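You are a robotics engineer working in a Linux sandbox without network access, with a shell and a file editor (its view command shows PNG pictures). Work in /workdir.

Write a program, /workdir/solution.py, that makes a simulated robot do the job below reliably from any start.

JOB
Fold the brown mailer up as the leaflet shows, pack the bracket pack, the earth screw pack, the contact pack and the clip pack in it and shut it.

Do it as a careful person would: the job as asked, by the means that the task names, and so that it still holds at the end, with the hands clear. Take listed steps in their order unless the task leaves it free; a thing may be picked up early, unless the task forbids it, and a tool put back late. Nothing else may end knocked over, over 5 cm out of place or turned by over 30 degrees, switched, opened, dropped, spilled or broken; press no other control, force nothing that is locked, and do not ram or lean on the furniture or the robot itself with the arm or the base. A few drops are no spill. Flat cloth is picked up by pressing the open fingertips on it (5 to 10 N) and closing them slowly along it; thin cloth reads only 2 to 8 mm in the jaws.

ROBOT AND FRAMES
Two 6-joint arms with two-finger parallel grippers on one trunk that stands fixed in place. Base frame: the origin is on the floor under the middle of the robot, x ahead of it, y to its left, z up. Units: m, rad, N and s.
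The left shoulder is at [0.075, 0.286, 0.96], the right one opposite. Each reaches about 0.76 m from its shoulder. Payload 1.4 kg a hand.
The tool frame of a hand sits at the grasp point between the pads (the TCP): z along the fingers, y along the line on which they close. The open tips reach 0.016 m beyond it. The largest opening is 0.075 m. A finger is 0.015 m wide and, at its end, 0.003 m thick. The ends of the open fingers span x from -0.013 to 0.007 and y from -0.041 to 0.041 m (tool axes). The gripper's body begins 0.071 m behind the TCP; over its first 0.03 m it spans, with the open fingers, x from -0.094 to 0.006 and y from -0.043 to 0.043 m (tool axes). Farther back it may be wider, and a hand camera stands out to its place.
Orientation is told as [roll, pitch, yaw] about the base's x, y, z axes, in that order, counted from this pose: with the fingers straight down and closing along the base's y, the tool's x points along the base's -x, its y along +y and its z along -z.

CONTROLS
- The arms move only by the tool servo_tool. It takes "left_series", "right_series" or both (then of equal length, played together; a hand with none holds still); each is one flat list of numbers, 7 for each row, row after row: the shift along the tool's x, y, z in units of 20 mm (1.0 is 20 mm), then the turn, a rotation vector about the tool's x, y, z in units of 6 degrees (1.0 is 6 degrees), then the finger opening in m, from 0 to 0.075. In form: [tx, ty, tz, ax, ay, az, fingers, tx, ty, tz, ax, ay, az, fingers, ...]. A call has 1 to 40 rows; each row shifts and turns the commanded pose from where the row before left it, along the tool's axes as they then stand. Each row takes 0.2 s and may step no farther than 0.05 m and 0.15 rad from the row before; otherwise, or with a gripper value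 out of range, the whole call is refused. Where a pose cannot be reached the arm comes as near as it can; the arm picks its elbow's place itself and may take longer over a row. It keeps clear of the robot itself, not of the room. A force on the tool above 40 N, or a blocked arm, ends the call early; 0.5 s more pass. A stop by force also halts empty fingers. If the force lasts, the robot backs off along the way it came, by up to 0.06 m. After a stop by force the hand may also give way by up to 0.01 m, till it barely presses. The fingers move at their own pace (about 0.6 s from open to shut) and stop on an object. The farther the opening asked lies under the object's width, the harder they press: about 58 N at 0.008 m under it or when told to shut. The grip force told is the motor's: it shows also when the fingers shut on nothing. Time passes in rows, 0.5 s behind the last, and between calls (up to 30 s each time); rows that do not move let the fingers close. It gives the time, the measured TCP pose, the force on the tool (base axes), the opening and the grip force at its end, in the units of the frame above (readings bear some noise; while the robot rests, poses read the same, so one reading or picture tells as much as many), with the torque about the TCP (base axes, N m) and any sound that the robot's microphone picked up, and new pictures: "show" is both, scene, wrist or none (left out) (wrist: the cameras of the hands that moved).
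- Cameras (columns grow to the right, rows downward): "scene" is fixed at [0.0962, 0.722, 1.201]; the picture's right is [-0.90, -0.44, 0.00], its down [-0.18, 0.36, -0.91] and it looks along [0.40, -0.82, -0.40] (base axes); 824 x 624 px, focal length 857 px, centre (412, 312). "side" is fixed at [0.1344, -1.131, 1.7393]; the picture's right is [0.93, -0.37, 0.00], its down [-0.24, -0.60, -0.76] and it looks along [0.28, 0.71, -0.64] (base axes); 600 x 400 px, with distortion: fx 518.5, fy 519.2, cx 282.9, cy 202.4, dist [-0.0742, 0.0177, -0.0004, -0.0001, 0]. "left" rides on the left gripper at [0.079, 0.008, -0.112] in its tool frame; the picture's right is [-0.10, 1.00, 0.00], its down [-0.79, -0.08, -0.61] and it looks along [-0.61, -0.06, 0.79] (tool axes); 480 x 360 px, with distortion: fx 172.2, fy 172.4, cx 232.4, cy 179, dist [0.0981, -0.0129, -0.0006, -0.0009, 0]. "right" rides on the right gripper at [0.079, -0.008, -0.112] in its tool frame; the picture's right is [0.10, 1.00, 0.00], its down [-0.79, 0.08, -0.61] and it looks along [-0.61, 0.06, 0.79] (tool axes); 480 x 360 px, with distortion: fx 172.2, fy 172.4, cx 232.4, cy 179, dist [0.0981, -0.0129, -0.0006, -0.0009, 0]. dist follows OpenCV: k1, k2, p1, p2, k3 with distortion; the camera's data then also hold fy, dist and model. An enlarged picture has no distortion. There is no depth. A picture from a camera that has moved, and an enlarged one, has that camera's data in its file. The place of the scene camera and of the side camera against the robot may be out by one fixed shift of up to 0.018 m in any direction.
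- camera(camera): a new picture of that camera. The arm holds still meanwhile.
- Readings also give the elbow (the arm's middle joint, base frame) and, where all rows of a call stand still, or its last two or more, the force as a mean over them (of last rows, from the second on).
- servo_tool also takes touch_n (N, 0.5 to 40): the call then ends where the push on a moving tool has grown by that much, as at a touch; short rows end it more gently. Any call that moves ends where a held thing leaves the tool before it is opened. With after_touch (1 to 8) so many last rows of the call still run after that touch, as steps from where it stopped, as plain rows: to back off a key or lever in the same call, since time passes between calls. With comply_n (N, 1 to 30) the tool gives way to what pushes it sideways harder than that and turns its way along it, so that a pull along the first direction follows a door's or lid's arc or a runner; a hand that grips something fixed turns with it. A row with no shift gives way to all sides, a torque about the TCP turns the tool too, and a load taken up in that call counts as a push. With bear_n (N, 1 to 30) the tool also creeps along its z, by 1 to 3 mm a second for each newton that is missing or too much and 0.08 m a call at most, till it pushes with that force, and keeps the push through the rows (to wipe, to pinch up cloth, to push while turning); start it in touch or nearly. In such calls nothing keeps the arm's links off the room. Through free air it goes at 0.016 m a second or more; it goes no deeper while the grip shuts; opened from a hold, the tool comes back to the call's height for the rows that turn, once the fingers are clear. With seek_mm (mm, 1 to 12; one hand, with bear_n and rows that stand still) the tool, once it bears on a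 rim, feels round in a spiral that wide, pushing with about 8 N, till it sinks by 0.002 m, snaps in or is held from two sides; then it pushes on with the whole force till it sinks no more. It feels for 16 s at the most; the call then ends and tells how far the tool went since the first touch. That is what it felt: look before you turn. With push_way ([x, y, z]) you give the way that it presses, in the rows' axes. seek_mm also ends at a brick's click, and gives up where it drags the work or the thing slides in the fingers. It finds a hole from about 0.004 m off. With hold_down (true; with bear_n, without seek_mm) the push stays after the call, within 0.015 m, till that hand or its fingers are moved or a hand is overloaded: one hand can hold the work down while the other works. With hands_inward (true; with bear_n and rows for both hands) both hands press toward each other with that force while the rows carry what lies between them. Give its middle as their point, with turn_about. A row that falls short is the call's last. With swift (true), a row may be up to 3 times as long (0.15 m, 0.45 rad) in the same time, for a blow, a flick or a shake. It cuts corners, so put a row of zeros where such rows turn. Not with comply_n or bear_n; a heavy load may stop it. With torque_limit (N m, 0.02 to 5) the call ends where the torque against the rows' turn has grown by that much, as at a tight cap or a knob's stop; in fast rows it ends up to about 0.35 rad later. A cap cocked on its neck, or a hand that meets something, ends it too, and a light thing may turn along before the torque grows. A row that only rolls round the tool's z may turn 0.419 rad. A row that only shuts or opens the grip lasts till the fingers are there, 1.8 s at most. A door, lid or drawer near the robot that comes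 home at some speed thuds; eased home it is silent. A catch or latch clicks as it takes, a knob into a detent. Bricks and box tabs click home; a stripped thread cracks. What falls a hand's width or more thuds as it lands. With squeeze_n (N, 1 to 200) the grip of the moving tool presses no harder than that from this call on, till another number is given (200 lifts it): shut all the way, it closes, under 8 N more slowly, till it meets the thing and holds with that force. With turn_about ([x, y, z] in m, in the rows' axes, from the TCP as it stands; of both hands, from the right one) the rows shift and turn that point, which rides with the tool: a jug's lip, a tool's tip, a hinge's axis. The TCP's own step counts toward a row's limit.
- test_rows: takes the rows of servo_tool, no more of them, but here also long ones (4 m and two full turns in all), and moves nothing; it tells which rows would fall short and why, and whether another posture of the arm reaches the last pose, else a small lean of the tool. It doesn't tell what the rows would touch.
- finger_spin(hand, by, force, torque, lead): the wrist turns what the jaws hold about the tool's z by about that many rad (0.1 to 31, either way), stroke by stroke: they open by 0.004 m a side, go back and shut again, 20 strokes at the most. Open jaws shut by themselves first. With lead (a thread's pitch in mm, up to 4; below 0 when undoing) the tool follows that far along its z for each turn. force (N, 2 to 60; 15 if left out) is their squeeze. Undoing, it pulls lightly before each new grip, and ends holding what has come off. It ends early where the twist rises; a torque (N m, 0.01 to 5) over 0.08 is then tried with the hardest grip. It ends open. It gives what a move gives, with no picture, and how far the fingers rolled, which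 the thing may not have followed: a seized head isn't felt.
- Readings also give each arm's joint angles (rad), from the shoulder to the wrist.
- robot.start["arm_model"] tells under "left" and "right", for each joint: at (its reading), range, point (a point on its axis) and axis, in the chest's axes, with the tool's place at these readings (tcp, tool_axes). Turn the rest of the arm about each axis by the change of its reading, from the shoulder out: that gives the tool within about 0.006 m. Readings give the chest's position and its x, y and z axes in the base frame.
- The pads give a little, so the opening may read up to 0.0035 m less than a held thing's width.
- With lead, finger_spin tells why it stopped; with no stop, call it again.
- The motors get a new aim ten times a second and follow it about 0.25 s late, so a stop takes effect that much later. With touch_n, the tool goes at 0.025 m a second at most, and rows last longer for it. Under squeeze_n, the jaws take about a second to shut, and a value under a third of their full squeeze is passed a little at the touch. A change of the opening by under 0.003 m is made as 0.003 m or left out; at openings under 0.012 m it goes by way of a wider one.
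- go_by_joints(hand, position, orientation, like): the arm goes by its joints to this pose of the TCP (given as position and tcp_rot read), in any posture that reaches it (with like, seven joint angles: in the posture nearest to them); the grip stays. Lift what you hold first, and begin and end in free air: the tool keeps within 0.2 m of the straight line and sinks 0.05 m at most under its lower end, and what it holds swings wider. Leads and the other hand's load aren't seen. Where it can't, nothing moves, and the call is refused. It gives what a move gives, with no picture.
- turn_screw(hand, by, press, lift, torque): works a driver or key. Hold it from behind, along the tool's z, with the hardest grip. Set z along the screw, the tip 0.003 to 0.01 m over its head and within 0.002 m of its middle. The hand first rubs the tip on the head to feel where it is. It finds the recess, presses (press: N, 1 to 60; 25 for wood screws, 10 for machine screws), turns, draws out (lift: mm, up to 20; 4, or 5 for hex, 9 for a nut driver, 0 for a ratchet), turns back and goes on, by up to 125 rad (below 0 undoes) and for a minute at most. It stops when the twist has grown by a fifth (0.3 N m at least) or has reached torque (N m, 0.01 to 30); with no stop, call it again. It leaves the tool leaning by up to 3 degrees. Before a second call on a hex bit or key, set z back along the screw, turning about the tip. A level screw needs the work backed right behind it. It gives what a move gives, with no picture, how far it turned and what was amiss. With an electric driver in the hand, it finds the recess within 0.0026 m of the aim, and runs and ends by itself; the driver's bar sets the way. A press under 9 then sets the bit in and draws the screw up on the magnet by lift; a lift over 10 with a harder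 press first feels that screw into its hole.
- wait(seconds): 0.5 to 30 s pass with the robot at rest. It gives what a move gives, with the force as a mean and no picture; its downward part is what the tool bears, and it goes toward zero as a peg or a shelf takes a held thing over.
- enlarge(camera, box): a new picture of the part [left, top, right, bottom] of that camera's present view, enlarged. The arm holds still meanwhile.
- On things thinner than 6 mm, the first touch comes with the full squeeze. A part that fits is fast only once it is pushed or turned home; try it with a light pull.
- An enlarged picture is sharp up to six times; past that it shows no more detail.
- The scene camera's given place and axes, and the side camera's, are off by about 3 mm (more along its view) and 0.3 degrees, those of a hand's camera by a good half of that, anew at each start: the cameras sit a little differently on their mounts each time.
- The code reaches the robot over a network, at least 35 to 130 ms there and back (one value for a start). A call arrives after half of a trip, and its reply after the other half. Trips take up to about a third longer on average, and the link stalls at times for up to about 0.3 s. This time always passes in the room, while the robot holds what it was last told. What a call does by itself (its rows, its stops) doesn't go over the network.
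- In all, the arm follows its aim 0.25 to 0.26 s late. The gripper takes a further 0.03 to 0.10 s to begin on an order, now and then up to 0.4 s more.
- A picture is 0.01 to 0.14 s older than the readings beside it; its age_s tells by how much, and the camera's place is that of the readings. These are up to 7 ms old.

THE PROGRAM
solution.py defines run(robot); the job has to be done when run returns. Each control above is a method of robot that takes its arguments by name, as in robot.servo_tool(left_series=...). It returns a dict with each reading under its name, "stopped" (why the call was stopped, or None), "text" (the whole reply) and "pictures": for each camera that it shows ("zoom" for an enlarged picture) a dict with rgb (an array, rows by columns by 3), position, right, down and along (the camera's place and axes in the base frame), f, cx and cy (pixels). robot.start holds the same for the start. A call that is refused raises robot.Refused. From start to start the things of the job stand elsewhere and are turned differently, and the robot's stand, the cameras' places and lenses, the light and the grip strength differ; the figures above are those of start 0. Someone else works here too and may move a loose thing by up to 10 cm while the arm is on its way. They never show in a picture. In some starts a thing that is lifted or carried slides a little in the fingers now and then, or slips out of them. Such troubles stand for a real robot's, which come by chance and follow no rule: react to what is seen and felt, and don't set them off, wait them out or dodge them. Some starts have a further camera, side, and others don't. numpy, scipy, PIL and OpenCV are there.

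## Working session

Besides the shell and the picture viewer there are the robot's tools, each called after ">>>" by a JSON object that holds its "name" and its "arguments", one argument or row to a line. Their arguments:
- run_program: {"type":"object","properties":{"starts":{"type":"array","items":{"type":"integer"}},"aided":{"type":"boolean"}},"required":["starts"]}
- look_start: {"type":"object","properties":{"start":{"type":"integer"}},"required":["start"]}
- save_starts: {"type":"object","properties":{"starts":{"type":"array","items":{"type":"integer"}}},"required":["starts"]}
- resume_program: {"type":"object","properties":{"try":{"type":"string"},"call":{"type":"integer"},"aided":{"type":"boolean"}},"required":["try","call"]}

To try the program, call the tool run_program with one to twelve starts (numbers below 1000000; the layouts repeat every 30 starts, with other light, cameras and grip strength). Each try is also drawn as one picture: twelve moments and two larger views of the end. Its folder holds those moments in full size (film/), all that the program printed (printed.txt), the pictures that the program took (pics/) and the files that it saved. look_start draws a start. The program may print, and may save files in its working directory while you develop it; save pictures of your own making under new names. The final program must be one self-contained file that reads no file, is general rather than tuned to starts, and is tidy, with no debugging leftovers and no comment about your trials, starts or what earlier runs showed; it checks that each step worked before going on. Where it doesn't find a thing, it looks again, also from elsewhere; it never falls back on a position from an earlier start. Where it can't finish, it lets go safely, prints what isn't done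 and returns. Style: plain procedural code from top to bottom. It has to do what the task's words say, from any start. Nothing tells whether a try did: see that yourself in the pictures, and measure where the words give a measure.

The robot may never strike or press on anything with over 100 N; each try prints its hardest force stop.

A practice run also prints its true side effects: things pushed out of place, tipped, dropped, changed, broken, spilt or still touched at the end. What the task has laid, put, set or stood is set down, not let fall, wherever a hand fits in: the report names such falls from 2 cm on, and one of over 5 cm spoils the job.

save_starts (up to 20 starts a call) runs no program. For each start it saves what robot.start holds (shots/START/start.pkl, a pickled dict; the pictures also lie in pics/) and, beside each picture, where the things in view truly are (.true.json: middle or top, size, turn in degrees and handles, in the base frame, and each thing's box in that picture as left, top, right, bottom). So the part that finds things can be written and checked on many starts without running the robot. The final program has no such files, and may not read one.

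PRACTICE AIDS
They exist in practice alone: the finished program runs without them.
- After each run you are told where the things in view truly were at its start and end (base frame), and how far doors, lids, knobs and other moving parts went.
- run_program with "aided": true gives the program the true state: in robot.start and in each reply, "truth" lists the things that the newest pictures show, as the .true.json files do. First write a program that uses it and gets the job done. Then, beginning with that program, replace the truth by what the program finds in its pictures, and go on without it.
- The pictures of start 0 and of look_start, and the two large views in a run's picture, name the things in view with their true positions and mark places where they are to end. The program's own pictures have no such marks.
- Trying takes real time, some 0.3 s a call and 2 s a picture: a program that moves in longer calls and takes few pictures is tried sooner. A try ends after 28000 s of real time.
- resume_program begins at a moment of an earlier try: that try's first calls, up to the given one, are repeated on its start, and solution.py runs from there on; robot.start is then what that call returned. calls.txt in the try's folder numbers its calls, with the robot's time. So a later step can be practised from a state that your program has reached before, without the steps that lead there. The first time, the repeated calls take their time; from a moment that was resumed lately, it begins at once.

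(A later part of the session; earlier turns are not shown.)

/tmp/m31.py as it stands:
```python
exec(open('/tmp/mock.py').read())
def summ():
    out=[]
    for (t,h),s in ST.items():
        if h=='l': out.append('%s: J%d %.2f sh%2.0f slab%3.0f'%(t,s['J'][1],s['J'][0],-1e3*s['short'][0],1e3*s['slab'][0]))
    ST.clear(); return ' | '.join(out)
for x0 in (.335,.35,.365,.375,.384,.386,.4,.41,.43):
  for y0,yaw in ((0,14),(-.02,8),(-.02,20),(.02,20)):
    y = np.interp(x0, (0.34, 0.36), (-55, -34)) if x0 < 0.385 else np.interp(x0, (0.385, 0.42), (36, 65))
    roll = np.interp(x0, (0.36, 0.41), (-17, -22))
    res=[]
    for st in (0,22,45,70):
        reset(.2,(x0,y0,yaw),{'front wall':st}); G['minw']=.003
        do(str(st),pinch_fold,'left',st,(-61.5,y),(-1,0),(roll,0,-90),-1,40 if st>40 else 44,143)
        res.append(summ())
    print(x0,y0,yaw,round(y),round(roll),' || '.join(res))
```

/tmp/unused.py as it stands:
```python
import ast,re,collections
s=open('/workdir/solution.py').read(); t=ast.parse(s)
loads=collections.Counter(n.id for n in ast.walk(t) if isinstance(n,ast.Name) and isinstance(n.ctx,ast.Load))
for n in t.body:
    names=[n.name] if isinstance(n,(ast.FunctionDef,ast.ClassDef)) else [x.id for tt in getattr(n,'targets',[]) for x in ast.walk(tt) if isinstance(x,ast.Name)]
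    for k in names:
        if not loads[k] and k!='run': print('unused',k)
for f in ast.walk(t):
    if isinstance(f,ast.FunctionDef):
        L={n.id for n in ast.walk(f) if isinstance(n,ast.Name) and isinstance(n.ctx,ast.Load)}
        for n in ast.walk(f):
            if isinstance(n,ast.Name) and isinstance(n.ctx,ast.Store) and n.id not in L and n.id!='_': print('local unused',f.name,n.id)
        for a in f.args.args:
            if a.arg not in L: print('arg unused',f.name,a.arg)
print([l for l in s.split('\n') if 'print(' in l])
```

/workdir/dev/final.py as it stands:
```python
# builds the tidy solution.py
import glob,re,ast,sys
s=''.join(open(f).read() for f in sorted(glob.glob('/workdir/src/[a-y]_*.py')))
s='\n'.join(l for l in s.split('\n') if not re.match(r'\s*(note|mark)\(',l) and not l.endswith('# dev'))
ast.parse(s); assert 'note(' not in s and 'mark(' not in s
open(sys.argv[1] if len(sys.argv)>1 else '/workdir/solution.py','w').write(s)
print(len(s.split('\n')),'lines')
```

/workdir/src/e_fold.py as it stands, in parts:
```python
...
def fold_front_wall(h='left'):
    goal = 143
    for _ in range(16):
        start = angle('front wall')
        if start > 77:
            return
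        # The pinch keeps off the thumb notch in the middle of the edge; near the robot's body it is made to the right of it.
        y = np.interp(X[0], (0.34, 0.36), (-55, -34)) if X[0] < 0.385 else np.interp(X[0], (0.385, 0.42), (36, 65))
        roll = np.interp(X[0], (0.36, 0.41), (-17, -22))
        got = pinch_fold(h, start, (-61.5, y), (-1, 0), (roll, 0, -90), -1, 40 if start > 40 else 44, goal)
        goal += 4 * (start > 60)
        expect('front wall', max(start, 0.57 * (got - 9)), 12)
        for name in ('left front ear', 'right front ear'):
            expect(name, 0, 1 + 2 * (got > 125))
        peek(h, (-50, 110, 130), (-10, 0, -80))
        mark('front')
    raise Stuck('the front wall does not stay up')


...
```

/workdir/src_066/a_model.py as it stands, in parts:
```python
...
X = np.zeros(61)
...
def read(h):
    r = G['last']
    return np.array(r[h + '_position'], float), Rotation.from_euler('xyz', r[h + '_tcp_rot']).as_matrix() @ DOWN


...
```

```bash
cd /workdir && python - <<'EOF'
p='src/e_fold.py'; s=open(p).read()
s=s.replace("y = np.interp(X[0], (0.34, 0.36), (-55, -34)) if X[0] < 0.385 else np.interp(X[0], (0.385, 0.42), (36, 65))","y = np.interp(X[0], (0.34, 0.36), (-55, -36)) if X[0] < 0.39 else np.interp(X[0], (0.39, 0.42), (36, 65))")
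s=s.replace("roll = np.interp(X[0], (0.36, 0.41), (-17, -22))","roll = np.interp(X[0], (0.355, 0.39), (-17, -22))")
open(p,'w').write(s)
EOF
sed -n 148,168p src/e_fold.py
sed -i 's/(0.34, 0.36), (-55, -34)) if x0 < 0.385 else np.interp(x0, (0.385, 0.42)/(0.34, 0.36), (-55, -36)) if x0 < 0.39 else np.interp(x0, (0.39, 0.42)/; s/(0.36, 0.41), (-17, -22)/(0.355, 0.39), (-17, -22)/; s/for x0 in (.*):/for x0 in (.365,.375,.389,.391):/' /tmp/m31.py && python /tmp/m31.py
python dev/mk.py :fold_front_wall
```

```text
    return got


def fold_front_wall(h='left'):
    goal = 143
    for _ in range(16):
        start = angle('front wall')
        if start > 77:
            return
        # The pinch keeps off the thumb notch in the middle of the edge; near the robot's body it is made to the right of it.
        y = np.interp(X[0], (0.34, 0.36), (-55, -36)) if X[0] < 0.39 else np.interp(X[0], (0.39, 0.42), (36, 65))
        roll = np.interp(X[0], (0.355, 0.39), (-17, -22))
        got = pinch_fold(h, start, (-61.5, y), (-1, 0), (roll, 0, -90), -1, 40 if start > 40 else 44, goal)
        goal += 4 * (start > 60)
        expect('front wall', max(start, 0.57 * (got - 9)), 12)
        for name in ('left front ear', 'right front ear'):
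            expect(name, 0, 1 + 2 * (got > 125))
        peek(h, (-50, 110, 130), (-10, 0, -80))
        mark('front')
    raise Stuck('the front wall does not stay up')

0.365 0 14 -36 -18 0: J4 0.28 sh 0 slab 49 || 22: J4 0.27 sh 0 slab 57 || 45: J4 0.26 sh 0 slab 74 || 70: J4 0.26 sh 0 slab 94
0.365 -0.02 8 -36 -18 0: J4 0.27 sh 0 slab 45 || 22: J4 0.15 sh 0 slab 54 || 45: J4 0.22 sh 0 slab 71 || 70: J4 0.07 sh 0 slab 91
0.365 -0.02 20 -36 -18 0: J4 0.27 sh 0 slab 54 || 22: J4 0.27 sh 0 slab 62 || 45: J4 0.26 sh 0 slab 78 || 70: J4 0.26 sh 0 slab 97
0.365 0.02 20 -36 -18 0: J4 0.28 sh 0 slab 54 || 22: J4 0.27 sh 0 slab 62 || 45: J4 0.26 sh 0 slab 78 || 70: J4 0.26 sh 0 slab 97
0.375 0 14 -36 -20 0: J4 0.28 sh 0 slab 58 || 22: J4 0.27 sh 0 slab 67 || 45: J4 0.26 sh 0 slab 83 || 70: J4 0.26 sh 0 slab103
0.375 -0.02 8 -36 -20 0: J4 0.27 sh 0 slab 55 || 22: J4 0.13 sh 0 slab 64 || 45: J4 0.20 sh 0 slab 80 || 70: J4 0.07 sh 1 slab101
0.375 -0.02 20 -36 -20 0: J4 0.28 sh 0 slab 63 || 22: J4 0.27 sh 0 slab 71 || 45: J4 0.26 sh 0 slab 87 || 70: J4 0.26 sh 0 slab107
0.375 0.02 20 -36 -20 0: J4 0.28 sh 0 slab 63 || 22: J4 0.27 sh 0 slab 71 || 45: J4 0.27 sh 0 slab 87 || 70: J4 0.26 sh 0 slab107
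0.389 0 14 -36 -22 0: J4 0.28 sh 0 slab 72 || 22: J4 0.27 sh 0 slab 80 || 45: J4 0.26 sh 0 slab 96 || 70: J4 0.26 sh 0 slab116
0.389 -0.02 8 -36 -22 0: J4 0.28 sh 0 slab 69 || 22: J4 0.07 sh 0 slab 77 || 45: J4 0.16 sh 0 slab 94 || 70: J3 0.05 sh 1 slab111
0.389 -0.02 20 -36 -22 0: J4 0.28 sh 0 slab 76 || 22: J4 0.27 sh 0 slab 84 || 45: J4 0.26 sh 0 slab100 || 70: J4 0.26 sh 0 slab120
0.389 0.02 20 -36 -22 0: J4 0.28 sh 0 slab 76 || 22: J4 0.27 sh 0 slab 84 || 45: J4 0.27 sh 0 slab100 || 70: J4 0.26 sh 0 slab120
0.391 0 14 37 -22 0: J4 0.29 sh 0 slab 56 || 22: J4 0.28 sh 0 slab 64 || 45: J4 0.27 sh 0 slab 81 || 70: J4 0.27 sh 0 slab101
0.391 -0.02 8 37 -22 0: J4 0.29 sh 0 slab 61 || 22: J4 0.28 sh 0 slab 69 || 45: J4 0.27 sh 0 slab 86 || 70: J4 0.25 sh 0 slab106
0.391 -0.02 20 37 -22 0: J4 0.29 sh 0 slab 53 || 22: J4 0.28 sh 0 slab 61 || 45: J4 0.27 sh 0 slab 77 || 70: J4 0.27 sh 0 slab 96
0.391 0.02 20 37 -22 0: J4 0.29 sh 0 slab 53 || 22: J4 0.28 sh 0 slab 61 || 45: J4 0.27 sh 0 slab 77 || 70: J4 0.27 sh 0 slab 96
```

>>> {"name": "run_program", "arguments": {
  "starts": [166,135,47,49,53,57,44,36],
  "aided": true
}}

```text
start 166: the program ran to its end; ended at 309 s after 169 calls; force stops 1, the hardest at 40 N; side effects: none; picture: runs/071_start166/film.png
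truly, at the start (base frame, m): brown mailer middle [0.348, -0.068, 0.741], turned -85.0 degrees; bracket pack middle [0.337, 0.306, 0.752], turned -11.0 degrees; brown mailer inside top [0.352, -0.068, 0.743], turned -85.0 degrees; earth screw pack middle [0.449, 0.192, 0.749], turned 153.0 degrees; contact pack middle [0.402, -0.473, 0.75], turned 7.0 degrees; clip pack middle [0.321, -0.402, 0.749], turned -31.0 degrees; brown mailer left outer wall middle [0.338, 0.067, 0.741], turned to 0.0 degrees (shut 90.0, open 0.0); brown mailer left wall top middle [0.335, 0.101, 0.741], turned to 0.0 degrees (shut 90.0, open 0.0); brown mailer left inner wall middle [0.332, 0.136, 0.741], turned to 0.0 degrees (shut 90.0, open 0.0); brown mailer left front ear middle [0.247, 0.052, 0.741], turned to -0.0 degrees (shut 90.0, open 0.0); brown mailer left back ear middle [0.43, 0.066, 0.741], turned to 0.0 degrees (shut 90.0, open 0.0); brown mailer front wall middle [0.256, -0.075, 0.741], turned to 0.0 degrees (shut 90.0, open 0.0); brown mailer right wall top middle [0.362, -0.237, 0.741], turned to 0.0 degrees (shut 90.0, open 0.0); brown mailer right outer wall middle [0.359, -0.202, 0.741], turned to 0.0 degrees (shut 90.0, open 0.0); brown mailer right inner wall middle [0.365, -0.271, 0.741], turned to 0.0 degrees (shut 90.0, open 0.0); brown mailer right front ear middle [0.267, -0.202, 0.741], turned to -0.0 degrees (shut 90.0, open 0.0)
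truly, at the end (base frame, m): brown mailer middle [0.378, -0.012, 0.741], turned -77.0 degrees; bracket pack middle [0.326, 0.341, 0.752], turned 1.0 degrees; brown mailer inside top [0.382, -0.011, 0.743], turned -77.0 degrees; earth screw pack middle [0.474, 0.341, 0.749], turned -180.0 degrees; contact pack middle [0.402, -0.473, 0.75], turned 7.0 degrees; clip pack middle [0.321, -0.402, 0.749], turned -31.0 degrees; brown mailer left front ear middle [0.284, 0.096, 0.771], turned to -0.8 degrees (shut 90.0, open 0.0); brown mailer left outer wall middle [0.347, 0.119, 0.742], turned to 0.0 degrees (shut 90.0, open 0.0); brown mailer front wall middle [0.313, -0.027, 0.772], turned to 80.4 degrees (shut 90.0, open 0.0); brown mailer left wall top middle [0.339, 0.153, 0.742], turned to -0.0 degrees (shut 90.0, open 0.0); brown mailer left inner wall middle [0.331, 0.187, 0.742], turned to 0.0 degrees (shut 90.0, open 0.0); brown mailer left back ear middle [0.438, 0.133, 0.742], turned to 0.0 degrees (shut 90.0, open 0.0); brown mailer back wall middle [0.469, 0.009, 0.741], turned to -0.0 degrees (shut 90.0, open 0.0); brown mailer right front ear middle [0.343, -0.151, 0.771], turned to -0.8 degrees (shut 90.0, open 0.0); brown mailer left lid wing middle [0.532, 0.143, 0.742], turned to 0.0 degrees (shut 90.0, open 0.0); brown mailer right outer wall middle [0.409, -0.143, 0.742], turned to 0.0 degrees (shut 90.0, open 0.0)
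truly, parts that move: brown mailer left outer wall turns from 90 (shut) to 0 (open) degrees: 0 at the start, 0 to 0 on the way, 0 at the end; brown mailer left wall top turns from 90 (shut) to 0 (open) degrees: 0 at the start, 0 to 0 on the way, -0 at the end; brown mailer left inner wall turns from 90 (shut) to 0 (open) degrees: 0 at the start, 0 to 0 on the way, 0 at the end; brown mailer left front ear turns from 90 (shut) to 0 (open) degrees: -0 at the start, -4.5 to -0 on the way, -0.8 at the end; brown mailer left back ear turns from 90 (shut) to 0 (open) degrees: 0 at the start, 0 to 0 on the way, 0 at the end; brown mailer front wall turns from 90 (shut) to 0 (open) degrees: 0 at the start, 0 to 136.9 on the way, 80.4 at the end; brown mailer right wall top turns from 90 (shut) to 0 (open) degrees: 0 at the start, -0.1 to 0 on the way, -0 at the end; brown mailer right outer wall turns from 90 (shut) to 0 (open) degrees: 0 at the start, 0 to 0.2 on the way, 0 at the end
The mailer is folded, packed and shut.

start 135: the program ran to its end; ended at 292 s after 162 calls; force stops 0; side effects: none; picture: runs/071_start135/film.png
truly, at the start (base frame, m): brown mailer middle [0.321, -0.011, 0.741], turned -97.0 degrees; bracket pack middle [0.215, 0.449, 0.752], turned -86.0 degrees; brown mailer inside top [0.325, -0.011, 0.743], turned -97.0 degrees; earth screw pack middle [0.39, 0.341, 0.749], turned 63.0 degrees; contact pack middle [0.346, -0.305, 0.75], turned -23.0 degrees; clip pack middle [0.22, -0.306, 0.749], turned 160.0 degrees; brown mailer right outer wall middle [0.304, -0.144, 0.741], turned to 0.0 degrees (shut 90.0, open 0.0); brown mailer right back ear middle [0.396, -0.149, 0.741], turned to 0.0 degrees (shut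 90.0, open 0.0); brown mailer right wall top middle [0.299, -0.179, 0.741], turned to 0.0 degrees (shut 90.0, open 0.0); brown mailer back wall middle [0.413, -0.023, 0.741], turned to -0.0 degrees (shut 90.0, open 0.0); brown mailer right front ear middle [0.214, -0.125, 0.741], turned to -0.0 degrees (shut 90.0, open 0.0); brown mailer front wall middle [0.229, 0.001, 0.741], turned to 0.0 degrees (shut 90.0, open 0.0); brown mailer right inner wall middle [0.295, -0.213, 0.741], turned to 0.0 degrees (shut 90.0, open 0.0); brown mailer right lid wing middle [0.49, -0.149, 0.741], turned to 0.0 degrees (shut 90.0, open 0.0); brown mailer lid middle [0.504, -0.034, 0.741], turned to -0.0 degrees (shut 90.0, open 0.0); brown mailer left wall top middle [0.343, 0.158, 0.741], turned to 0.0 degrees (shut 90.0, open 0.0)
truly, at the end (base frame, m): brown mailer middle [0.369, -0.007, 0.742], turned -78.0 degrees; bracket pack middle [0.215, 0.449, 0.752], turned -86.0 degrees; brown mailer inside top [0.373, -0.006, 0.743], turned -78.0 degrees; earth screw pack middle [0.39, 0.341, 0.749], turned 63.0 degrees; contact pack middle [0.42, -0.346, 0.75], turned 0.0 degrees; clip pack middle [0.323, -0.421, 0.749], turned 44.0 degrees; brown mailer left front ear middle [0.278, 0.104, 0.771], turned to -0.5 degrees (shut 90.0, open 0.0); brown mailer left outer wall middle [0.342, 0.125, 0.742], turned to 0.0 degrees (shut 90.0, open 0.0); brown mailer left wall top middle [0.334, 0.16, 0.742], turned to -0.0 degrees (shut 90.0, open 0.0); brown mailer front wall middle [0.304, -0.02, 0.772], turned to 80.2 degrees (shut 90.0, open 0.0); brown mailer left inner wall middle [0.327, 0.193, 0.742], turned to 0.0 degrees (shut 90.0, open 0.0); brown mailer left back ear middle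 [0.433, 0.137, 0.742], turned to 0.0 degrees (shut 90.0, open 0.0); brown mailer back wall middle [0.461, 0.012, 0.742], turned to -0.0 degrees (shut 90.0, open 0.0); brown mailer right front ear middle [0.33, -0.145, 0.771], turned to -0.5 degrees (shut 90.0, open 0.0); brown mailer left lid wing middle [0.527, 0.144, 0.742], turned to 0.0 degrees (shut 90.0, open 0.0); brown mailer right outer wall middle [0.397, -0.139, 0.742], turned to 0.0 degrees (shut 90.0, open 0.0)
truly, parts that move: brown mailer right outer wall turns from 90 (shut) to 0 (open) degrees: 0 at the start, 0 to 0 on the way, 0 at the end; brown mailer right back ear turns from 90 (shut) to 0 (open) degrees: 0 at the start, 0 to 0 on the way, 0 at the end; brown mailer right wall top turns from 90 (shut) to 0 (open) degrees: 0 at the start, -0.1 to 0.1 on the way, 0.1 at the end; brown mailer back wall turns from 90 (shut) to 0 (open) degrees: -0 at the start, -0 to -0 on the way, -0 at the end; brown mailer right front ear turns from 90 (shut) to 0 (open) degrees: -0 at the start, -6.4 to -0 on the way, -0.5 at the end; brown mailer front wall turns from 90 (shut) to 0 (open) degrees: 0 at the start, 0 to 137.9 on the way, 80.2 at the end; brown mailer right inner wall turns from 90 (shut) to 0 (open) degrees: 0 at the start, 0 to 0.1 on the way, 0.1 at the end; brown mailer right lid wing turns from 90 (shut) to 0 (open) degrees: 0 at the start, 0 to 0.2 on the way, 0.2 at the end
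The mailer is folded, packed and shut.

start 47: the program ran to its end; ended at 335 s after 176 calls; force stops 2, the hardest at 40 N; side effects: none; picture: runs/071_start47/film.png
truly, at the start (base frame, m): brown mailer middle [0.31, -0.073, 0.741], turned -98.0 degrees; bracket pack middle [0.301, 0.248, 0.752], turned -72.0 degrees; brown mailer inside top [0.314, -0.074, 0.743], turned -98.0 degrees; earth screw pack middle [0.464, 0.187, 0.749], turned 92.0 degrees; contact pack middle [0.316, -0.494, 0.75], turned -16.0 degrees; clip pack middle [0.356, -0.368, 0.749], turned 140.0 degrees; brown mailer left front ear middle [0.237, 0.066, 0.741], turned to -0.0 degrees (shut 90.0, open 0.0); brown mailer left outer wall middle [0.329, 0.061, 0.741], turned to 0.0 degrees (shut 90.0, open 0.0); brown mailer right back ear middle [0.383, -0.212, 0.741], turned to 0.0 degrees (shut 90.0, open 0.0); brown mailer left wall top middle [0.334, 0.095, 0.741], turned to 0.0 degrees (shut 90.0, open 0.0); brown mailer right inner wall middle [0.281, -0.275, 0.741], turned to 0.0 degrees (shut 90.0, open 0.0); brown mailer right wall top middle [0.286, -0.241, 0.741], turned to 0.0 degrees (shut 90.0, open 0.0); brown mailer front wall middle [0.218, -0.06, 0.741], turned to 0.0 degrees (shut 90.0, open 0.0); brown mailer left inner wall middle [0.338, 0.129, 0.741], turned to 0.0 degrees (shut 90.0, open 0.0); brown mailer right outer wall middle [0.291, -0.207, 0.741], turned to 0.0 degrees (shut 90.0, open 0.0); brown mailer right lid wing middle [0.477, -0.213, 0.741], turned to 0.0 degrees (shut 90.0, open 0.0)
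truly, at the end (base frame, m): brown mailer middle [0.39, -0.015, 0.742], turned -79.0 degrees; bracket pack middle [0.373, 0.382, 0.752], turned 136.0 degrees; brown mailer inside top [0.394, -0.014, 0.743], turned -79.0 degrees; earth screw pack middle [0.496, 0.411, 0.749], turned -179.0 degrees; contact pack middle [0.316, -0.494, 0.75], turned -16.0 degrees; clip pack middle [0.356, -0.368, 0.749], turned 140.0 degrees; brown mailer left front ear middle [0.3, 0.098, 0.771], turned to -0.5 degrees (shut 90.0, open 0.0); brown mailer left outer wall middle [0.364, 0.118, 0.742], turned to 0.0 degrees (shut 90.0, open 0.0); brown mailer front wall middle [0.325, -0.027, 0.772], turned to 80.8 degrees (shut 90.0, open 0.0); brown mailer left wall top middle [0.358, 0.152, 0.742], turned to -0.1 degrees (shut 90.0, open 0.0); brown mailer left inner wall middle [0.351, 0.186, 0.742], turned to 0.0 degrees (shut 90.0, open 0.0); brown mailer left back ear middle [0.456, 0.128, 0.742], turned to 0.0 degrees (shut 90.0, open 0.0); brown mailer back wall middle [0.481, 0.003, 0.742], turned to -0.0 degrees (shut 90.0, open 0.0); brown mailer right front ear middle [0.349, -0.152, 0.771], turned to -0.5 degrees (shut 90.0, open 0.0); brown mailer left lid wing middle [0.55, 0.134, 0.742], turned to 0.0 degrees (shut 90.0, open 0.0); brown mailer right outer wall middle [0.416, -0.147, 0.742], turned to 0.0 degrees (shut 90.0, open 0.0)
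truly, parts that move: brown mailer left front ear turns from 90 (shut) to 0 (open) degrees: -0 at the start, -6.1 to -0 on the way, -0.5 at the end; brown mailer left outer wall turns from 90 (shut) to 0 (open) degrees: 0 at the start, 0 to 0.2 on the way, 0 at the end; brown mailer right back ear turns from 90 (shut) to 0 (open) degrees: 0 at the start, 0 to 0.1 on the way, 0.1 at the end; brown mailer left wall top turns from 90 (shut) to 0 (open) degrees: 0 at the start, -0.1 to 0 on the way, -0.1 at the end; brown mailer right inner wall turns from 90 (shut) to 0 (open) degrees: 0 at the start, 0 to 0 on the way, -0 at the end; brown mailer right wall top turns from 90 (shut) to 0 (open) degrees: 0 at the start, 0 to 0 on the way, -0 at the end; brown mailer front wall turns from 90 (shut) to 0 (open) degrees: 0 at the start, 0 to 137.8 on the way, 80.8 at the end; brown mailer left inner wall turns from 90 (shut) to 0 (open) degrees: 0 at the start, 0 to 0.1 on the way, 0 at the end
The mailer is folded, packed and shut.

start 49: the program ran to its end; ended at 220 s after 124 calls; force stops 0; side effects: none; picture: runs/071_start49/film.png
truly, at the start (base frame, m): brown mailer middle [0.388, -0.014, 0.741], turned -106.0 degrees; bracket pack middle [0.27, 0.39, 0.752], turned -45.0 degrees; brown mailer inside top [0.392, -0.015, 0.743], turned -106.0 degrees; earth screw pack middle [0.373, 0.34, 0.749], turned -141.0 degrees; contact pack middle [0.422, -0.344, 0.75], turned -147.0 degrees; clip pack middle [0.298, -0.371, 0.749], turned -154.0 degrees; brown mailer left front ear middle [0.335, 0.134, 0.741], turned to -0.0 degrees (shut 90.0, open 0.0); brown mailer left wall top middle [0.434, 0.149, 0.741], turned to 0.0 degrees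 (shut 90.0, open 0.0); brown mailer left inner wall middle [0.444, 0.182, 0.741], turned to 0.0 degrees (shut 90.0, open 0.0); brown mailer left outer wall middle [0.425, 0.116, 0.741], turned to 0.0 degrees (shut 90.0, open 0.0); brown mailer right wall top middle [0.341, -0.177, 0.741], turned to 0.0 degrees (shut 90.0, open 0.0); brown mailer right outer wall middle [0.351, -0.144, 0.741], turned to 0.0 degrees (shut 90.0, open 0.0); brown mailer right front ear middle [0.264, -0.111, 0.741], turned to -0.0 degrees (shut 90.0, open 0.0); brown mailer right inner wall middle [0.332, -0.21, 0.741], turned to 0.0 degrees (shut 90.0, open 0.0); brown mailer right back ear middle [0.441, -0.162, 0.741], turned to 0.0 degrees (shut 90.0, open 0.0); brown mailer front wall middle [0.299, 0.012, 0.741], turned to 0.0 degrees (shut 90.0, open 0.0)
truly, at the end (base frame, m): brown mailer middle [0.374, 0.008, 0.742], turned -80.0 degrees; bracket pack middle [0.27, 0.39, 0.752], turned -45.0 degrees; brown mailer inside top [0.378, 0.009, 0.743], turned -80.0 degrees; earth screw pack middle [0.373, 0.34, 0.749], turned -141.0 degrees; contact pack middle [0.422, -0.344, 0.75], turned -147.0 degrees; clip pack middle [0.298, -0.371, 0.749], turned -154.0 degrees; brown mailer left front ear middle [0.285, 0.122, 0.771], turned to -1.4 degrees (shut 90.0, open 0.0); brown mailer left outer wall middle [0.351, 0.141, 0.742], turned to 0.0 degrees (shut 90.0, open 0.0); brown mailer left wall top middle [0.345, 0.176, 0.742], turned to -0.1 degrees (shut 90.0, open 0.0); brown mailer front wall middle [0.307, -0.003, 0.772], turned to 78.7 degrees (shut 90.0, open 0.0); brown mailer left inner wall middle [0.339, 0.21, 0.742], turned to 0.0 degrees (shut 90.0, open 0.0);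 brown mailer left back ear middle [0.443, 0.15, 0.742], turned to 0.0 degrees (shut 90.0, open 0.0); brown mailer back wall middle [0.466, 0.024, 0.742], turned to -0.0 degrees (shut 90.0, open 0.0); brown mailer right front ear middle [0.328, -0.129, 0.771], turned to -1.4 degrees (shut 90.0, open 0.0); brown mailer left lid wing middle [0.537, 0.154, 0.742], turned to 0.0 degrees (shut 90.0, open 0.0); brown mailer right outer wall middle [0.397, -0.125, 0.742], turned to 0.0 degrees (shut 90.0, open 0.0)
truly, parts that move: brown mailer left front ear turns from 90 (shut) to 0 (open) degrees: -0 at the start, -1.7 to -0 on the way, -1.4 at the end; brown mailer left wall top turns from 90 (shut) to 0 (open) degrees: 0 at the start, -0.1 to 0 on the way, -0.1 at the end; brown mailer left inner wall turns from 90 (shut) to 0 (open) degrees: 0 at the start, 0 to 0.1 on the way, 0 at the end; brown mailer left outer wall turns from 90 (shut) to 0 (open) degrees: 0 at the start, 0 to 0 on the way, 0 at the end; brown mailer right wall top turns from 90 (shut) to 0 (open) degrees: 0 at the start, 0 to 0 on the way, -0 at the end; brown mailer right outer wall turns from 90 (shut) to 0 (open) degrees: 0 at the start, 0 to 0.1 on the way, 0 at the end; brown mailer right front ear turns from 90 (shut) to 0 (open) degrees: -0 at the start, -1.7 to -0 on the way, -1.4 at the end; brown mailer right inner wall turns from 90 (shut) to 0 (open) degrees: 0 at the start, 0 to 0 on the way, 0 at the end
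The mailer is folded, packed and shut.

start 53: the program ran to its end; ended at 277 s after 154 calls; force stops 0; side effects: none; picture: runs/071_start53/film.png
truly, at the start (base frame, m): brown mailer middle [0.352, -0.01, 0.741], turned -85.0 degrees; bracket pack middle [0.356, 0.395, 0.752], turned -71.0 degrees; brown mailer inside top [0.356, -0.01, 0.743], turned -85.0 degrees; earth screw pack middle [0.414, 0.287, 0.749], turned -92.0 degrees; contact pack middle [0.285, -0.48, 0.75], turned -82.0 degrees; clip pack middle [0.502, -0.225, 0.749], turned 70.0 degrees; brown mailer right outer wall middle [0.364, -0.145, 0.741], turned to 0.0 degrees (shut 90.0, open 0.0); brown mailer right wall top middle [0.368, -0.179, 0.741], turned to 0.0 degrees (shut 90.0, open 0.0); brown mailer left outer wall middle [0.339, 0.124, 0.741], turned to 0.0 degrees (shut 90.0, open 0.0); brown mailer right inner wall middle [0.371, -0.213, 0.741], turned to 0.0 degrees (shut 90.0, open 0.0); brown mailer left wall top middle [0.336, 0.159, 0.741], turned to 0.0 degrees (shut 90.0, open 0.0); brown mailer left front ear middle [0.249, 0.108, 0.741], turned to -0.0 degrees (shut 90.0, open 0.0); brown mailer left inner wall middle [0.333, 0.193, 0.741], turned to 0.0 degrees (shut 90.0, open 0.0); brown mailer right front ear middle [0.272, -0.145, 0.741], turned to -0.0 degrees (shut 90.0, open 0.0); brown mailer right back ear middle [0.455, -0.128, 0.741], turned to 0.0 degrees (shut 90.0, open 0.0); brown mailer left back ear middle [0.431, 0.125, 0.741], turned to 0.0 degrees (shut 90.0, open 0.0)
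truly, at the end (base frame, m): brown mailer middle [0.378, 0.003, 0.742], turned -77.0 degrees; bracket pack middle [0.356, 0.395, 0.752], turned -71.0 degrees; brown mailer inside top [0.382, 0.004, 0.743], turned -77.0 degrees; earth screw pack middle [0.481, 0.343, 0.749], turned -179.0 degrees; contact pack middle [0.285, -0.48, 0.75], turned -82.0 degrees; clip pack middle [0.49, -0.339, 0.749], turned 0.0 degrees; brown mailer left front ear middle [0.284, 0.112, 0.771], turned to -1.1 degrees (shut 90.0, open 0.0); brown mailer left outer wall middle [0.348, 0.134, 0.742], turned to 0.0 degrees (shut 90.0, open 0.0); brown mailer left wall top middle [0.34, 0.168, 0.742], turned to -0.0 degrees (shut 90.0, open 0.0); brown mailer front wall middle [0.312, -0.012, 0.772], turned to 79.7 degrees (shut 90.0, open 0.0); brown mailer left inner wall middle [0.333, 0.202, 0.742], turned to 0.0 degrees (shut 90.0, open 0.0); brown mailer left back ear middle [0.439, 0.147, 0.742], turned to 0.0 degrees (shut 90.0, open 0.0); brown mailer back wall middle [0.469, 0.023, 0.742], turned to -0.0 degrees (shut 90.0, open 0.0); brown mailer right front ear middle [0.34, -0.136, 0.771], turned to -1.1 degrees (shut 90.0, open 0.0); brown mailer left lid wing middle [0.533, 0.156, 0.742], turned to 0.0 degrees (shut 90.0, open 0.0); brown mailer right outer wall middle [0.408, -0.129, 0.742], turned to 0.0 degrees (shut 90.0, open 0.0)
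truly, parts that move: brown mailer right outer wall turns from 90 (shut) to 0 (open) degrees: 0 at the start, 0 to 0.1 on the way, 0 at the end; brown mailer right wall top turns from 90 (shut) to 0 (open) degrees: 0 at the start, 0 to 0 on the way, -0 at the end; brown mailer left outer wall turns from 90 (shut) to 0 (open) degrees: 0 at the start, 0 to 0.2 on the way, 0 at the end; brown mailer right inner wall turns from 90 (shut) to 0 (open) degrees: 0 at the start, 0 to 0 on the way, 0 at the end; brown mailer left wall top turns from 90 (shut) to 0 (open) degrees: 0 at the start, 0 to 0 on the way, -0 at the end; brown mailer left front ear turns from 90 (shut) to 0 (open) degrees: -0 at the start, -3 to -0 on the way, -1.1 at the end; brown mailer left inner wall turns from 90 (shut) to 0 (open) degrees: 0 at the start, 0 to 0 on the way, 0 at the end; brown mailer right front ear turns from 90 (shut) to 0 (open) degrees: -0 at the start, -3 to -0 on the way, -1.1 at the end
The mailer is folded, packed and shut.

start 57: the program ran to its end; ended at 273 s after 149 calls; force stops 0; side effects: none; picture: runs/071_start57/film.png
truly, at the start (base frame, m): brown mailer middle [0.404, 0.021, 0.741], turned -45.0 degrees; bracket pack middle [0.337, 0.386, 0.752], turned -68.0 degrees; brown mailer inside top [0.407, 0.024, 0.743], turned -45.0 degrees; earth screw pack middle [0.445, 0.342, 0.749], turned 129.0 degrees; contact pack middle [0.393, -0.263, 0.75], turned -64.0 degrees; clip pack middle [0.521, -0.327, 0.749], turned -46.0 degrees; brown mailer left back ear middle [0.379, 0.176, 0.741], turned to 0.0 degrees (shut 90.0, open 0.0); brown mailer front wall middle [0.338, -0.044, 0.741], turned to 0.0 degrees (shut 90.0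, open 0.0); brown mailer left wall top middle [0.284, 0.142, 0.741], turned to 0.0 degrees (shut 90.0, open 0.0); brown mailer left outer wall middle [0.309, 0.117, 0.741], turned to 0.0 degrees (shut 90.0, open 0.0); brown mailer left inner wall middle [0.26, 0.166, 0.741], turned to 0.0 degrees (shut 90.0, open 0.0); brown mailer right front ear middle [0.429, -0.134, 0.741], turned to -0.0 degrees (shut 90.0, open 0.0); brown mailer left lid wing middle [0.454, 0.234, 0.741], turned to 0.0 degrees (shut 90.0, open 0.0); brown mailer left front ear middle [0.249, 0.047, 0.741], turned to -0.0 degrees (shut 90.0, open 0.0); brown mailer back wall middle [0.47, 0.087, 0.741], turned to -0.0 degrees (shut 90.0, open 0.0); brown mailer right outer wall middle [0.499, -0.074, 0.741], turned to 0.0 degrees (shut 90.0, open 0.0)
truly, at the end (base frame, m): brown mailer middle [0.384, -0.001, 0.742], turned -69.0 degrees; bracket pack middle [0.337, 0.386, 0.752], turned -68.0 degrees; brown mailer inside top [0.388, 0.0, 0.743], turned -69.0 degrees; earth screw pack middle [0.445, 0.342, 0.749], turned 129.0 degrees; contact pack middle [0.388, -0.334, 0.75], turned 1.0 degrees; clip pack middle [0.521, -0.327, 0.749], turned -46.0 degrees; brown mailer left front ear middle [0.276, 0.094, 0.771], turned to -0.7 degrees (shut 90.0, open 0.0); brown mailer left outer wall middle [0.336, 0.125, 0.742], turned to 0.0 degrees (shut 90.0, open 0.0); brown mailer left wall top middle [0.324, 0.157, 0.742], turned to 0.1 degrees (shut 90.0, open 0.0); brown mailer front wall middle [0.321, -0.025, 0.772], turned to 80.2 degrees (shut 90.0, open 0.0); brown mailer left inner wall middle [0.312, 0.19, 0.742], turned to -0.0 degrees (shut 90.0, open 0.0); brown mailer left back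 ear middle [0.425, 0.15, 0.742], turned to 0.0 degrees (shut 90.0, open 0.0); brown mailer back wall middle [0.471, 0.032, 0.742], turned to -0.0 degrees (shut 90.0, open 0.0); brown mailer right front ear middle [0.366, -0.144, 0.771], turned to -0.7 degrees (shut 90.0, open 0.0); brown mailer left lid wing middle [0.516, 0.172, 0.742], turned to 0.0 degrees (shut 90.0, open 0.0); brown mailer right outer wall middle [0.432, -0.128, 0.742], turned to 0.0 degrees (shut 90.0, open 0.0)
truly, parts that move: brown mailer left back ear turns from 90 (shut) to 0 (open) degrees: 0 at the start, 0 to 0 on the way, 0 at the end; brown mailer front wall turns from 90 (shut) to 0 (open) degrees: 0 at the start, 0 to 137.3 on the way, 80.2 at the end; brown mailer left wall top turns from 90 (shut) to 0 (open) degrees: 0 at the start, 0 to 0.1 on the way, 0.1 at the end; brown mailer left outer wall turns from 90 (shut) to 0 (open) degrees: 0 at the start, 0 to 0.1 on the way, 0 at the end; brown mailer left inner wall turns from 90 (shut) to 0 (open) degrees: 0 at the start, 0 to 0 on the way, -0 at the end; brown mailer right front ear turns from 90 (shut) to 0 (open) degrees: -0 at the start, -5.2 to -0 on the way, -0.7 at the end; brown mailer left lid wing turns from 90 (shut) to 0 (open) degrees: 0 at the start, 0 to 0 on the way, 0 at the end; brown mailer left front ear turns from 90 (shut) to 0 (open) degrees: -0 at the start, -5.2 to -0 on the way, -0.7 at the end
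The mailer is folded, packed and shut.

start 44: the program ran to its end; ended at 263 s after 148 calls; force stops 0; side effects: none; picture: runs/071_start44/film.png
truly, at the start (base frame, m): brown mailer middle [0.392, -0.064, 0.741], turned -77.0 degrees; bracket pack middle [0.277, 0.222, 0.752], turned 166.0 degrees; brown mailer inside top [0.396, -0.063, 0.743], turned -77.0 degrees; earth screw pack middle [0.511, 0.264, 0.749], turned -82.0 degrees; contact pack middle [0.262, -0.398, 0.75], turned 81.0 degrees; clip pack middle [0.494, -0.38, 0.749], turned -51.0 degrees; brown mailer left wall top middle [0.353, 0.101, 0.741], turned to 0.0 degrees (shut 90.0, open 0.0); brown mailer left inner wall middle [0.345, 0.135, 0.741], turned to 0.0 degrees (shut 90.0, open 0.0); brown mailer left outer wall middle [0.361, 0.067, 0.741], turned to 0.0 degrees (shut 90.0, open 0.0); brown mailer right front ear middle [0.332, -0.209, 0.741], turned to -0.0 degrees (shut 90.0, open 0.0); brown mailer left front ear middle [0.274, 0.039, 0.741], turned to -0.0 degrees (shut 90.0, open 0.0); brown mailer right wall top middle [0.431, -0.229, 0.741], turned to 0.0 degrees (shut 90.0, open 0.0); brown mailer right inner wall middle [0.439, -0.263, 0.741], turned to 0.0 degrees (shut 90.0, open 0.0); brown mailer right outer wall middle [0.423, -0.196, 0.741], turned to 0.0 degrees (shut 90.0, open 0.0); brown mailer left back ear middle [0.452, 0.081, 0.741], turned to 0.0 degrees (shut 90.0, open 0.0); brown mailer front wall middle [0.302, -0.085, 0.741], turned to 0.0 degrees (shut 90.0, open 0.0)
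truly, at the end (base frame, m): brown mailer middle [0.371, -0.004, 0.741], turned -75.0 degrees; bracket pack middle [0.334, 0.343, 0.752], turned -180.0 degrees; brown mailer inside top [0.375, -0.003, 0.743], turned -75.0 degrees; earth screw pack middle [0.479, 0.343, 0.749], turned 0.0 degrees; contact pack middle [0.262, -0.398, 0.75], turned 81.0 degrees; clip pack middle [0.494, -0.38, 0.749], turned -51.0 degrees; brown mailer left front ear middle [0.274, 0.102, 0.771], turned to -0.8 degrees (shut 90.0, open 0.0); brown mailer left outer wall middle [0.337, 0.126, 0.742], turned to 0.0 degrees (shut 90.0, open 0.0); brown mailer front wall middle [0.306, -0.021, 0.772], turned to 79.5 degrees (shut 90.0, open 0.0); brown mailer left wall top middle [0.328, 0.16, 0.742], turned to -0.0 degrees (shut 90.0, open 0.0); brown mailer left inner wall middle [0.319, 0.193, 0.742], turned to -0.0 degrees (shut 90.0, open 0.0); brown mailer left back ear middle [0.427, 0.143, 0.742], turned to 0.0 degrees (shut 90.0, open 0.0); brown mailer back wall middle [0.461, 0.02, 0.741], turned to -0.0 degrees (shut 90.0, open 0.0); brown mailer right front ear middle [0.339, -0.144, 0.771], turned to -0.8 degrees (shut 90.0, open 0.0); brown mailer left lid wing middle [0.521, 0.155, 0.742], turned to 0.0 degrees (shut 90.0, open 0.0); brown mailer right outer wall middle [0.406, -0.135, 0.742], turned to 0.0 degrees (shut 90.0, open 0.0)
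truly, parts that move: brown mailer left wall top turns from 90 (shut) to 0 (open) degrees: 0 at the start, 0 to 0 on the way, -0 at the end; brown mailer left inner wall turns from 90 (shut) to 0 (open) degrees: 0 at the start, 0 to 0 on the way, -0 at the end; brown mailer left outer wall turns from 90 (shut) to 0 (open) degrees: 0 at the start, 0 to 0.4 on the way, 0 at the end; brown mailer right front ear turns from 90 (shut) to 0 (open) degrees: -0 at the start, -4.7 to -0 on the way, -0.8 at the end; brown mailer left front ear turns from 90 (shut) to 0 (open) degrees: -0 at the start, -4.7 to -0 on the way, -0.8 at the end; brown mailer right wall top turns from 90 (shut) to 0 (open) degrees: 0 at the start, 0 to 0 on the way, -0 at the end; brown mailer right inner wall turns from 90 (shut) to 0 (open) degrees: 0 at the start, 0 to 0 on the way, 0 at the end; brown mailer right outer wall turns from 90 (shut) to 0 (open) degrees: 0 at the start, 0 to 0.2 on the way, 0 at the end
The mailer is folded, packed and shut.

start 36: the program ran to its end; ended at 315 s after 167 calls; force stops 0; side effects: none; picture: runs/071_start36/film.png
truly, at the start (base frame, m): brown mailer middle [0.377, -0.044, 0.741], turned -79.0 degrees; bracket pack middle [0.428, 0.373, 0.752], turned 152.0 degrees; brown mailer inside top [0.381, -0.043, 0.743], turned -79.0 degrees; earth screw pack middle [0.471, 0.213, 0.749], turned 98.0 degrees; contact pack middle [0.315, -0.369, 0.75], turned 47.0 degrees; clip pack middle [0.292, -0.293, 0.749], turned 5.0 degrees; brown mailer left wall top middle [0.345, 0.123, 0.741], turned to 0.0 degrees (shut 90.0, open 0.0); brown mailer left outer wall middle [0.352, 0.088, 0.741], turned to 0.0 degrees (shut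 90.0, open 0.0); brown mailer left inner wall middle [0.339, 0.156, 0.741], turned to 0.0 degrees (shut 90.0, open 0.0); brown mailer left front ear middle [0.263, 0.064, 0.741], turned to -0.0 degrees (shut 90.0, open 0.0); brown mailer left back ear middle [0.443, 0.098, 0.741], turned to 0.0 degrees (shut 90.0, open 0.0); brown mailer right front ear middle [0.311, -0.187, 0.741], turned to -0.0 degrees (shut 90.0, open 0.0); brown mailer front wall middle [0.286, -0.062, 0.741], turned to 0.0 degrees (shut 90.0, open 0.0); brown mailer right outer wall middle [0.403, -0.177, 0.741], turned to 0.0 degrees (shut 90.0, open 0.0); brown mailer right wall top middle [0.409, -0.211, 0.741], turned to 0.0 degrees (shut 90.0, open 0.0); brown mailer right inner wall middle [0.416, -0.245, 0.741], turned to 0.0 degrees (shut 90.0, open 0.0)
truly, at the end (base frame, m): brown mailer middle [0.378, -0.007, 0.741], turned -76.0 degrees; bracket pack middle [0.428, 0.373, 0.752], turned 152.0 degrees; brown mailer inside top [0.382, -0.006, 0.743], turned -76.0 degrees; earth screw pack middle [0.483, 0.46, 0.749], turned -180.0 degrees; contact pack middle [0.315, -0.369, 0.75], turned 47.0 degrees; clip pack middle [0.428, -0.338, 0.749], turned -180.0 degrees; brown mailer left front ear middle [0.282, 0.1, 0.771], turned to -1.3 degrees (shut 90.0, open 0.0); brown mailer left outer wall middle [0.345, 0.124, 0.742], turned to 0.0 degrees (shut 90.0, open 0.0); brown mailer left wall top middle [0.337, 0.158, 0.742], turned to -0.1 degrees (shut 90.0, open 0.0); brown mailer front wall middle [0.313, -0.023, 0.772], turned to 80.3 degrees (shut 90.0, open 0.0); brown mailer left inner wall middle [0.328, 0.191, 0.742], turned to 0.1 degrees (shut 90.0, open 0.0); brown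 mailer left back ear middle [0.436, 0.139, 0.742], turned to 0.0 degrees (shut 90.0, open 0.0); brown mailer back wall middle [0.468, 0.016, 0.741], turned to -0.0 degrees (shut 90.0, open 0.0); brown mailer right front ear middle [0.344, -0.147, 0.771], turned to -1.3 degrees (shut 90.0, open 0.0); brown mailer left lid wing middle [0.53, 0.15, 0.742], turned to 0.0 degrees (shut 90.0, open 0.0); brown mailer right outer wall middle [0.411, -0.138, 0.742], turned to 0.0 degrees (shut 90.0, open 0.0)
truly, parts that move: brown mailer left wall top turns from 90 (shut) to 0 (open) degrees: 0 at the start, -0.1 to 0 on the way, -0.1 at the end; brown mailer left outer wall turns from 90 (shut) to 0 (open) degrees: 0 at the start, 0 to 0 on the way, 0 at the end; brown mailer left inner wall turns from 90 (shut) to 0 (open) degrees: 0 at the start, 0 to 0.1 on the way, 0.1 at the end; brown mailer left front ear turns from 90 (shut) to 0 (open) degrees: -0 at the start, -5.8 to -0 on the way, -1.3 at the end; brown mailer left back ear turns from 90 (shut) to 0 (open) degrees: 0 at the start, 0 to 0 on the way, 0 at the end; brown mailer right front ear turns from 90 (shut) to 0 (open) degrees: -0 at the start, -5.8 to -0 on the way, -1.3 at the end; brown mailer front wall turns from 90 (shut) to 0 (open) degrees: 0 at the start, 0 to 137.7 on the way, 80.3 at the end; brown mailer right outer wall turns from 90 (shut) to 0 (open) degrees: 0 at the start, 0 to 0.1 on the way, 0 at the end
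The mailer is folded, packed and shut.
```

```bash
cd /workdir && for d in runs/071_*; do echo -n "$d: "; sed -n '/MARK prepare/,$p' $d/log.txt | grep -E '^(done|refused)' | sed -E 's/^(done|refused).*fwa=([0-9]+).*/\1:\2/; s/^(done|refused) .*/\1:0/' | tr '\n' ' '; echo; done; grep -h "stopped in row" runs/071_*/log.txt | grep -v "left the tool" | cut -c1-200 | head; python dev/final.py && python /tmp/unused.py
```

```text
runs/071_start135: done:22 done:37 done:77 done:80 
runs/071_start166: done:22 done:26 done:40 done:74 done:80 
runs/071_start36: done:22 done:37 done:77 done:78 done:80 
runs/071_start44: done:22 done:37 done:77 done:80 
runs/071_start47: done:13 done:27 done:32 done:73 done:81 
runs/071_start49: done:22 done:37 done:76 done:79 
runs/071_start53: done:22 done:36 done:77 done:80 
runs/071_start57: done:6 done:25 done:38 done:77 done:80 
   call 103 t=188.9 stopped in row 4 (left hand): the force on the tool passed its limit at 40 N (the readings are from after the 
37 l [-53.2 -33.8   8.2] e [0 0 0] w58.1 fwa=57 | 371 -13 0 a13 t0  STOP stopped in row 4 (left hand): the force on the tool passed its limit at 40 N (the readings are from after the stop); the comman
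   call 94 t=188.3 stopped in row 4 (left hand): the force on the tool passed its limit at 40 N (the readings are from after the 
33 l [-63.  -34.    7.2] e [0 0 0] w59.1 fwa=34 | 376 -18 0 a10 t0  STOP stopped in row 4 (left hand): the force on the tool passed its limit at 40 N (the readings are from after the stop); the comman
   call 132 t=252.8 stopped in row 4 (left hand): the force on the tool passed its limit at 40 N (the readings are from after the 
37 l [-54.8 -35.1   7.6] e [0 0 0] w53.8 fwa=61 | 391 -15 0 a11 t0  STOP stopped in row 4 (left hand): the force on the tool passed its limit at 40 N (the readings are from after the stop); the comman
1886 lines
["            print(f'Stopped: {trouble}. Not done:', ', '.join(what for what, _ in STEPS[i:]))", "    print('The mailer is folded, packed and shut.')"]
```

```bash
cd /workdir && python dev/final.py && diff solution.py runs/066_start151/solution.py; rm -rf src_072; cp -r src src_072; ls runs | sed -E 's/.*_start//' | sort -n | uniq | tr '\n' ' '
```

```text
1886 lines
1268c1268
<         return 0
---
>         return None
1292,1293c1292,1294
<     goal = 143
<     for _ in range(16):
---
>     # Near the robot the pinch is made farther to the right, which keeps the wrist off the robot's body.
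>     goal, y, roll = 143, *(np.interp(X[0], (0.38, 0.42), ends) for ends in ((0, 65), (-17, -22)))
>     for _ in range(12):
1297,1299d1297
<         # The pinch keeps off the thumb notch in the middle of the edge; near the robot's body it is made to the right of it.
<         y = np.interp(X[0], (0.34, 0.36), (-55, -36)) if X[0] < 0.39 else np.interp(X[0], (0.39, 0.42), (36, 65))
<         roll = np.interp(X[0], (0.355, 0.39), (-17, -22))
1300a1299,1300
>         if got is None:
>             got, y = 0, max(-50, y - 25)
0 1 2 3 4 9 11 12 15 20 21 22 23 24 28 31 35 36 37 38 40 42 43 44 46 47 48 49 51 53 54 55 56 57 59 65 120 122 123 124 126 127 129 131 133 135 140 142 151 155 158 160 162 164 165 166 167 168 169 171 
```

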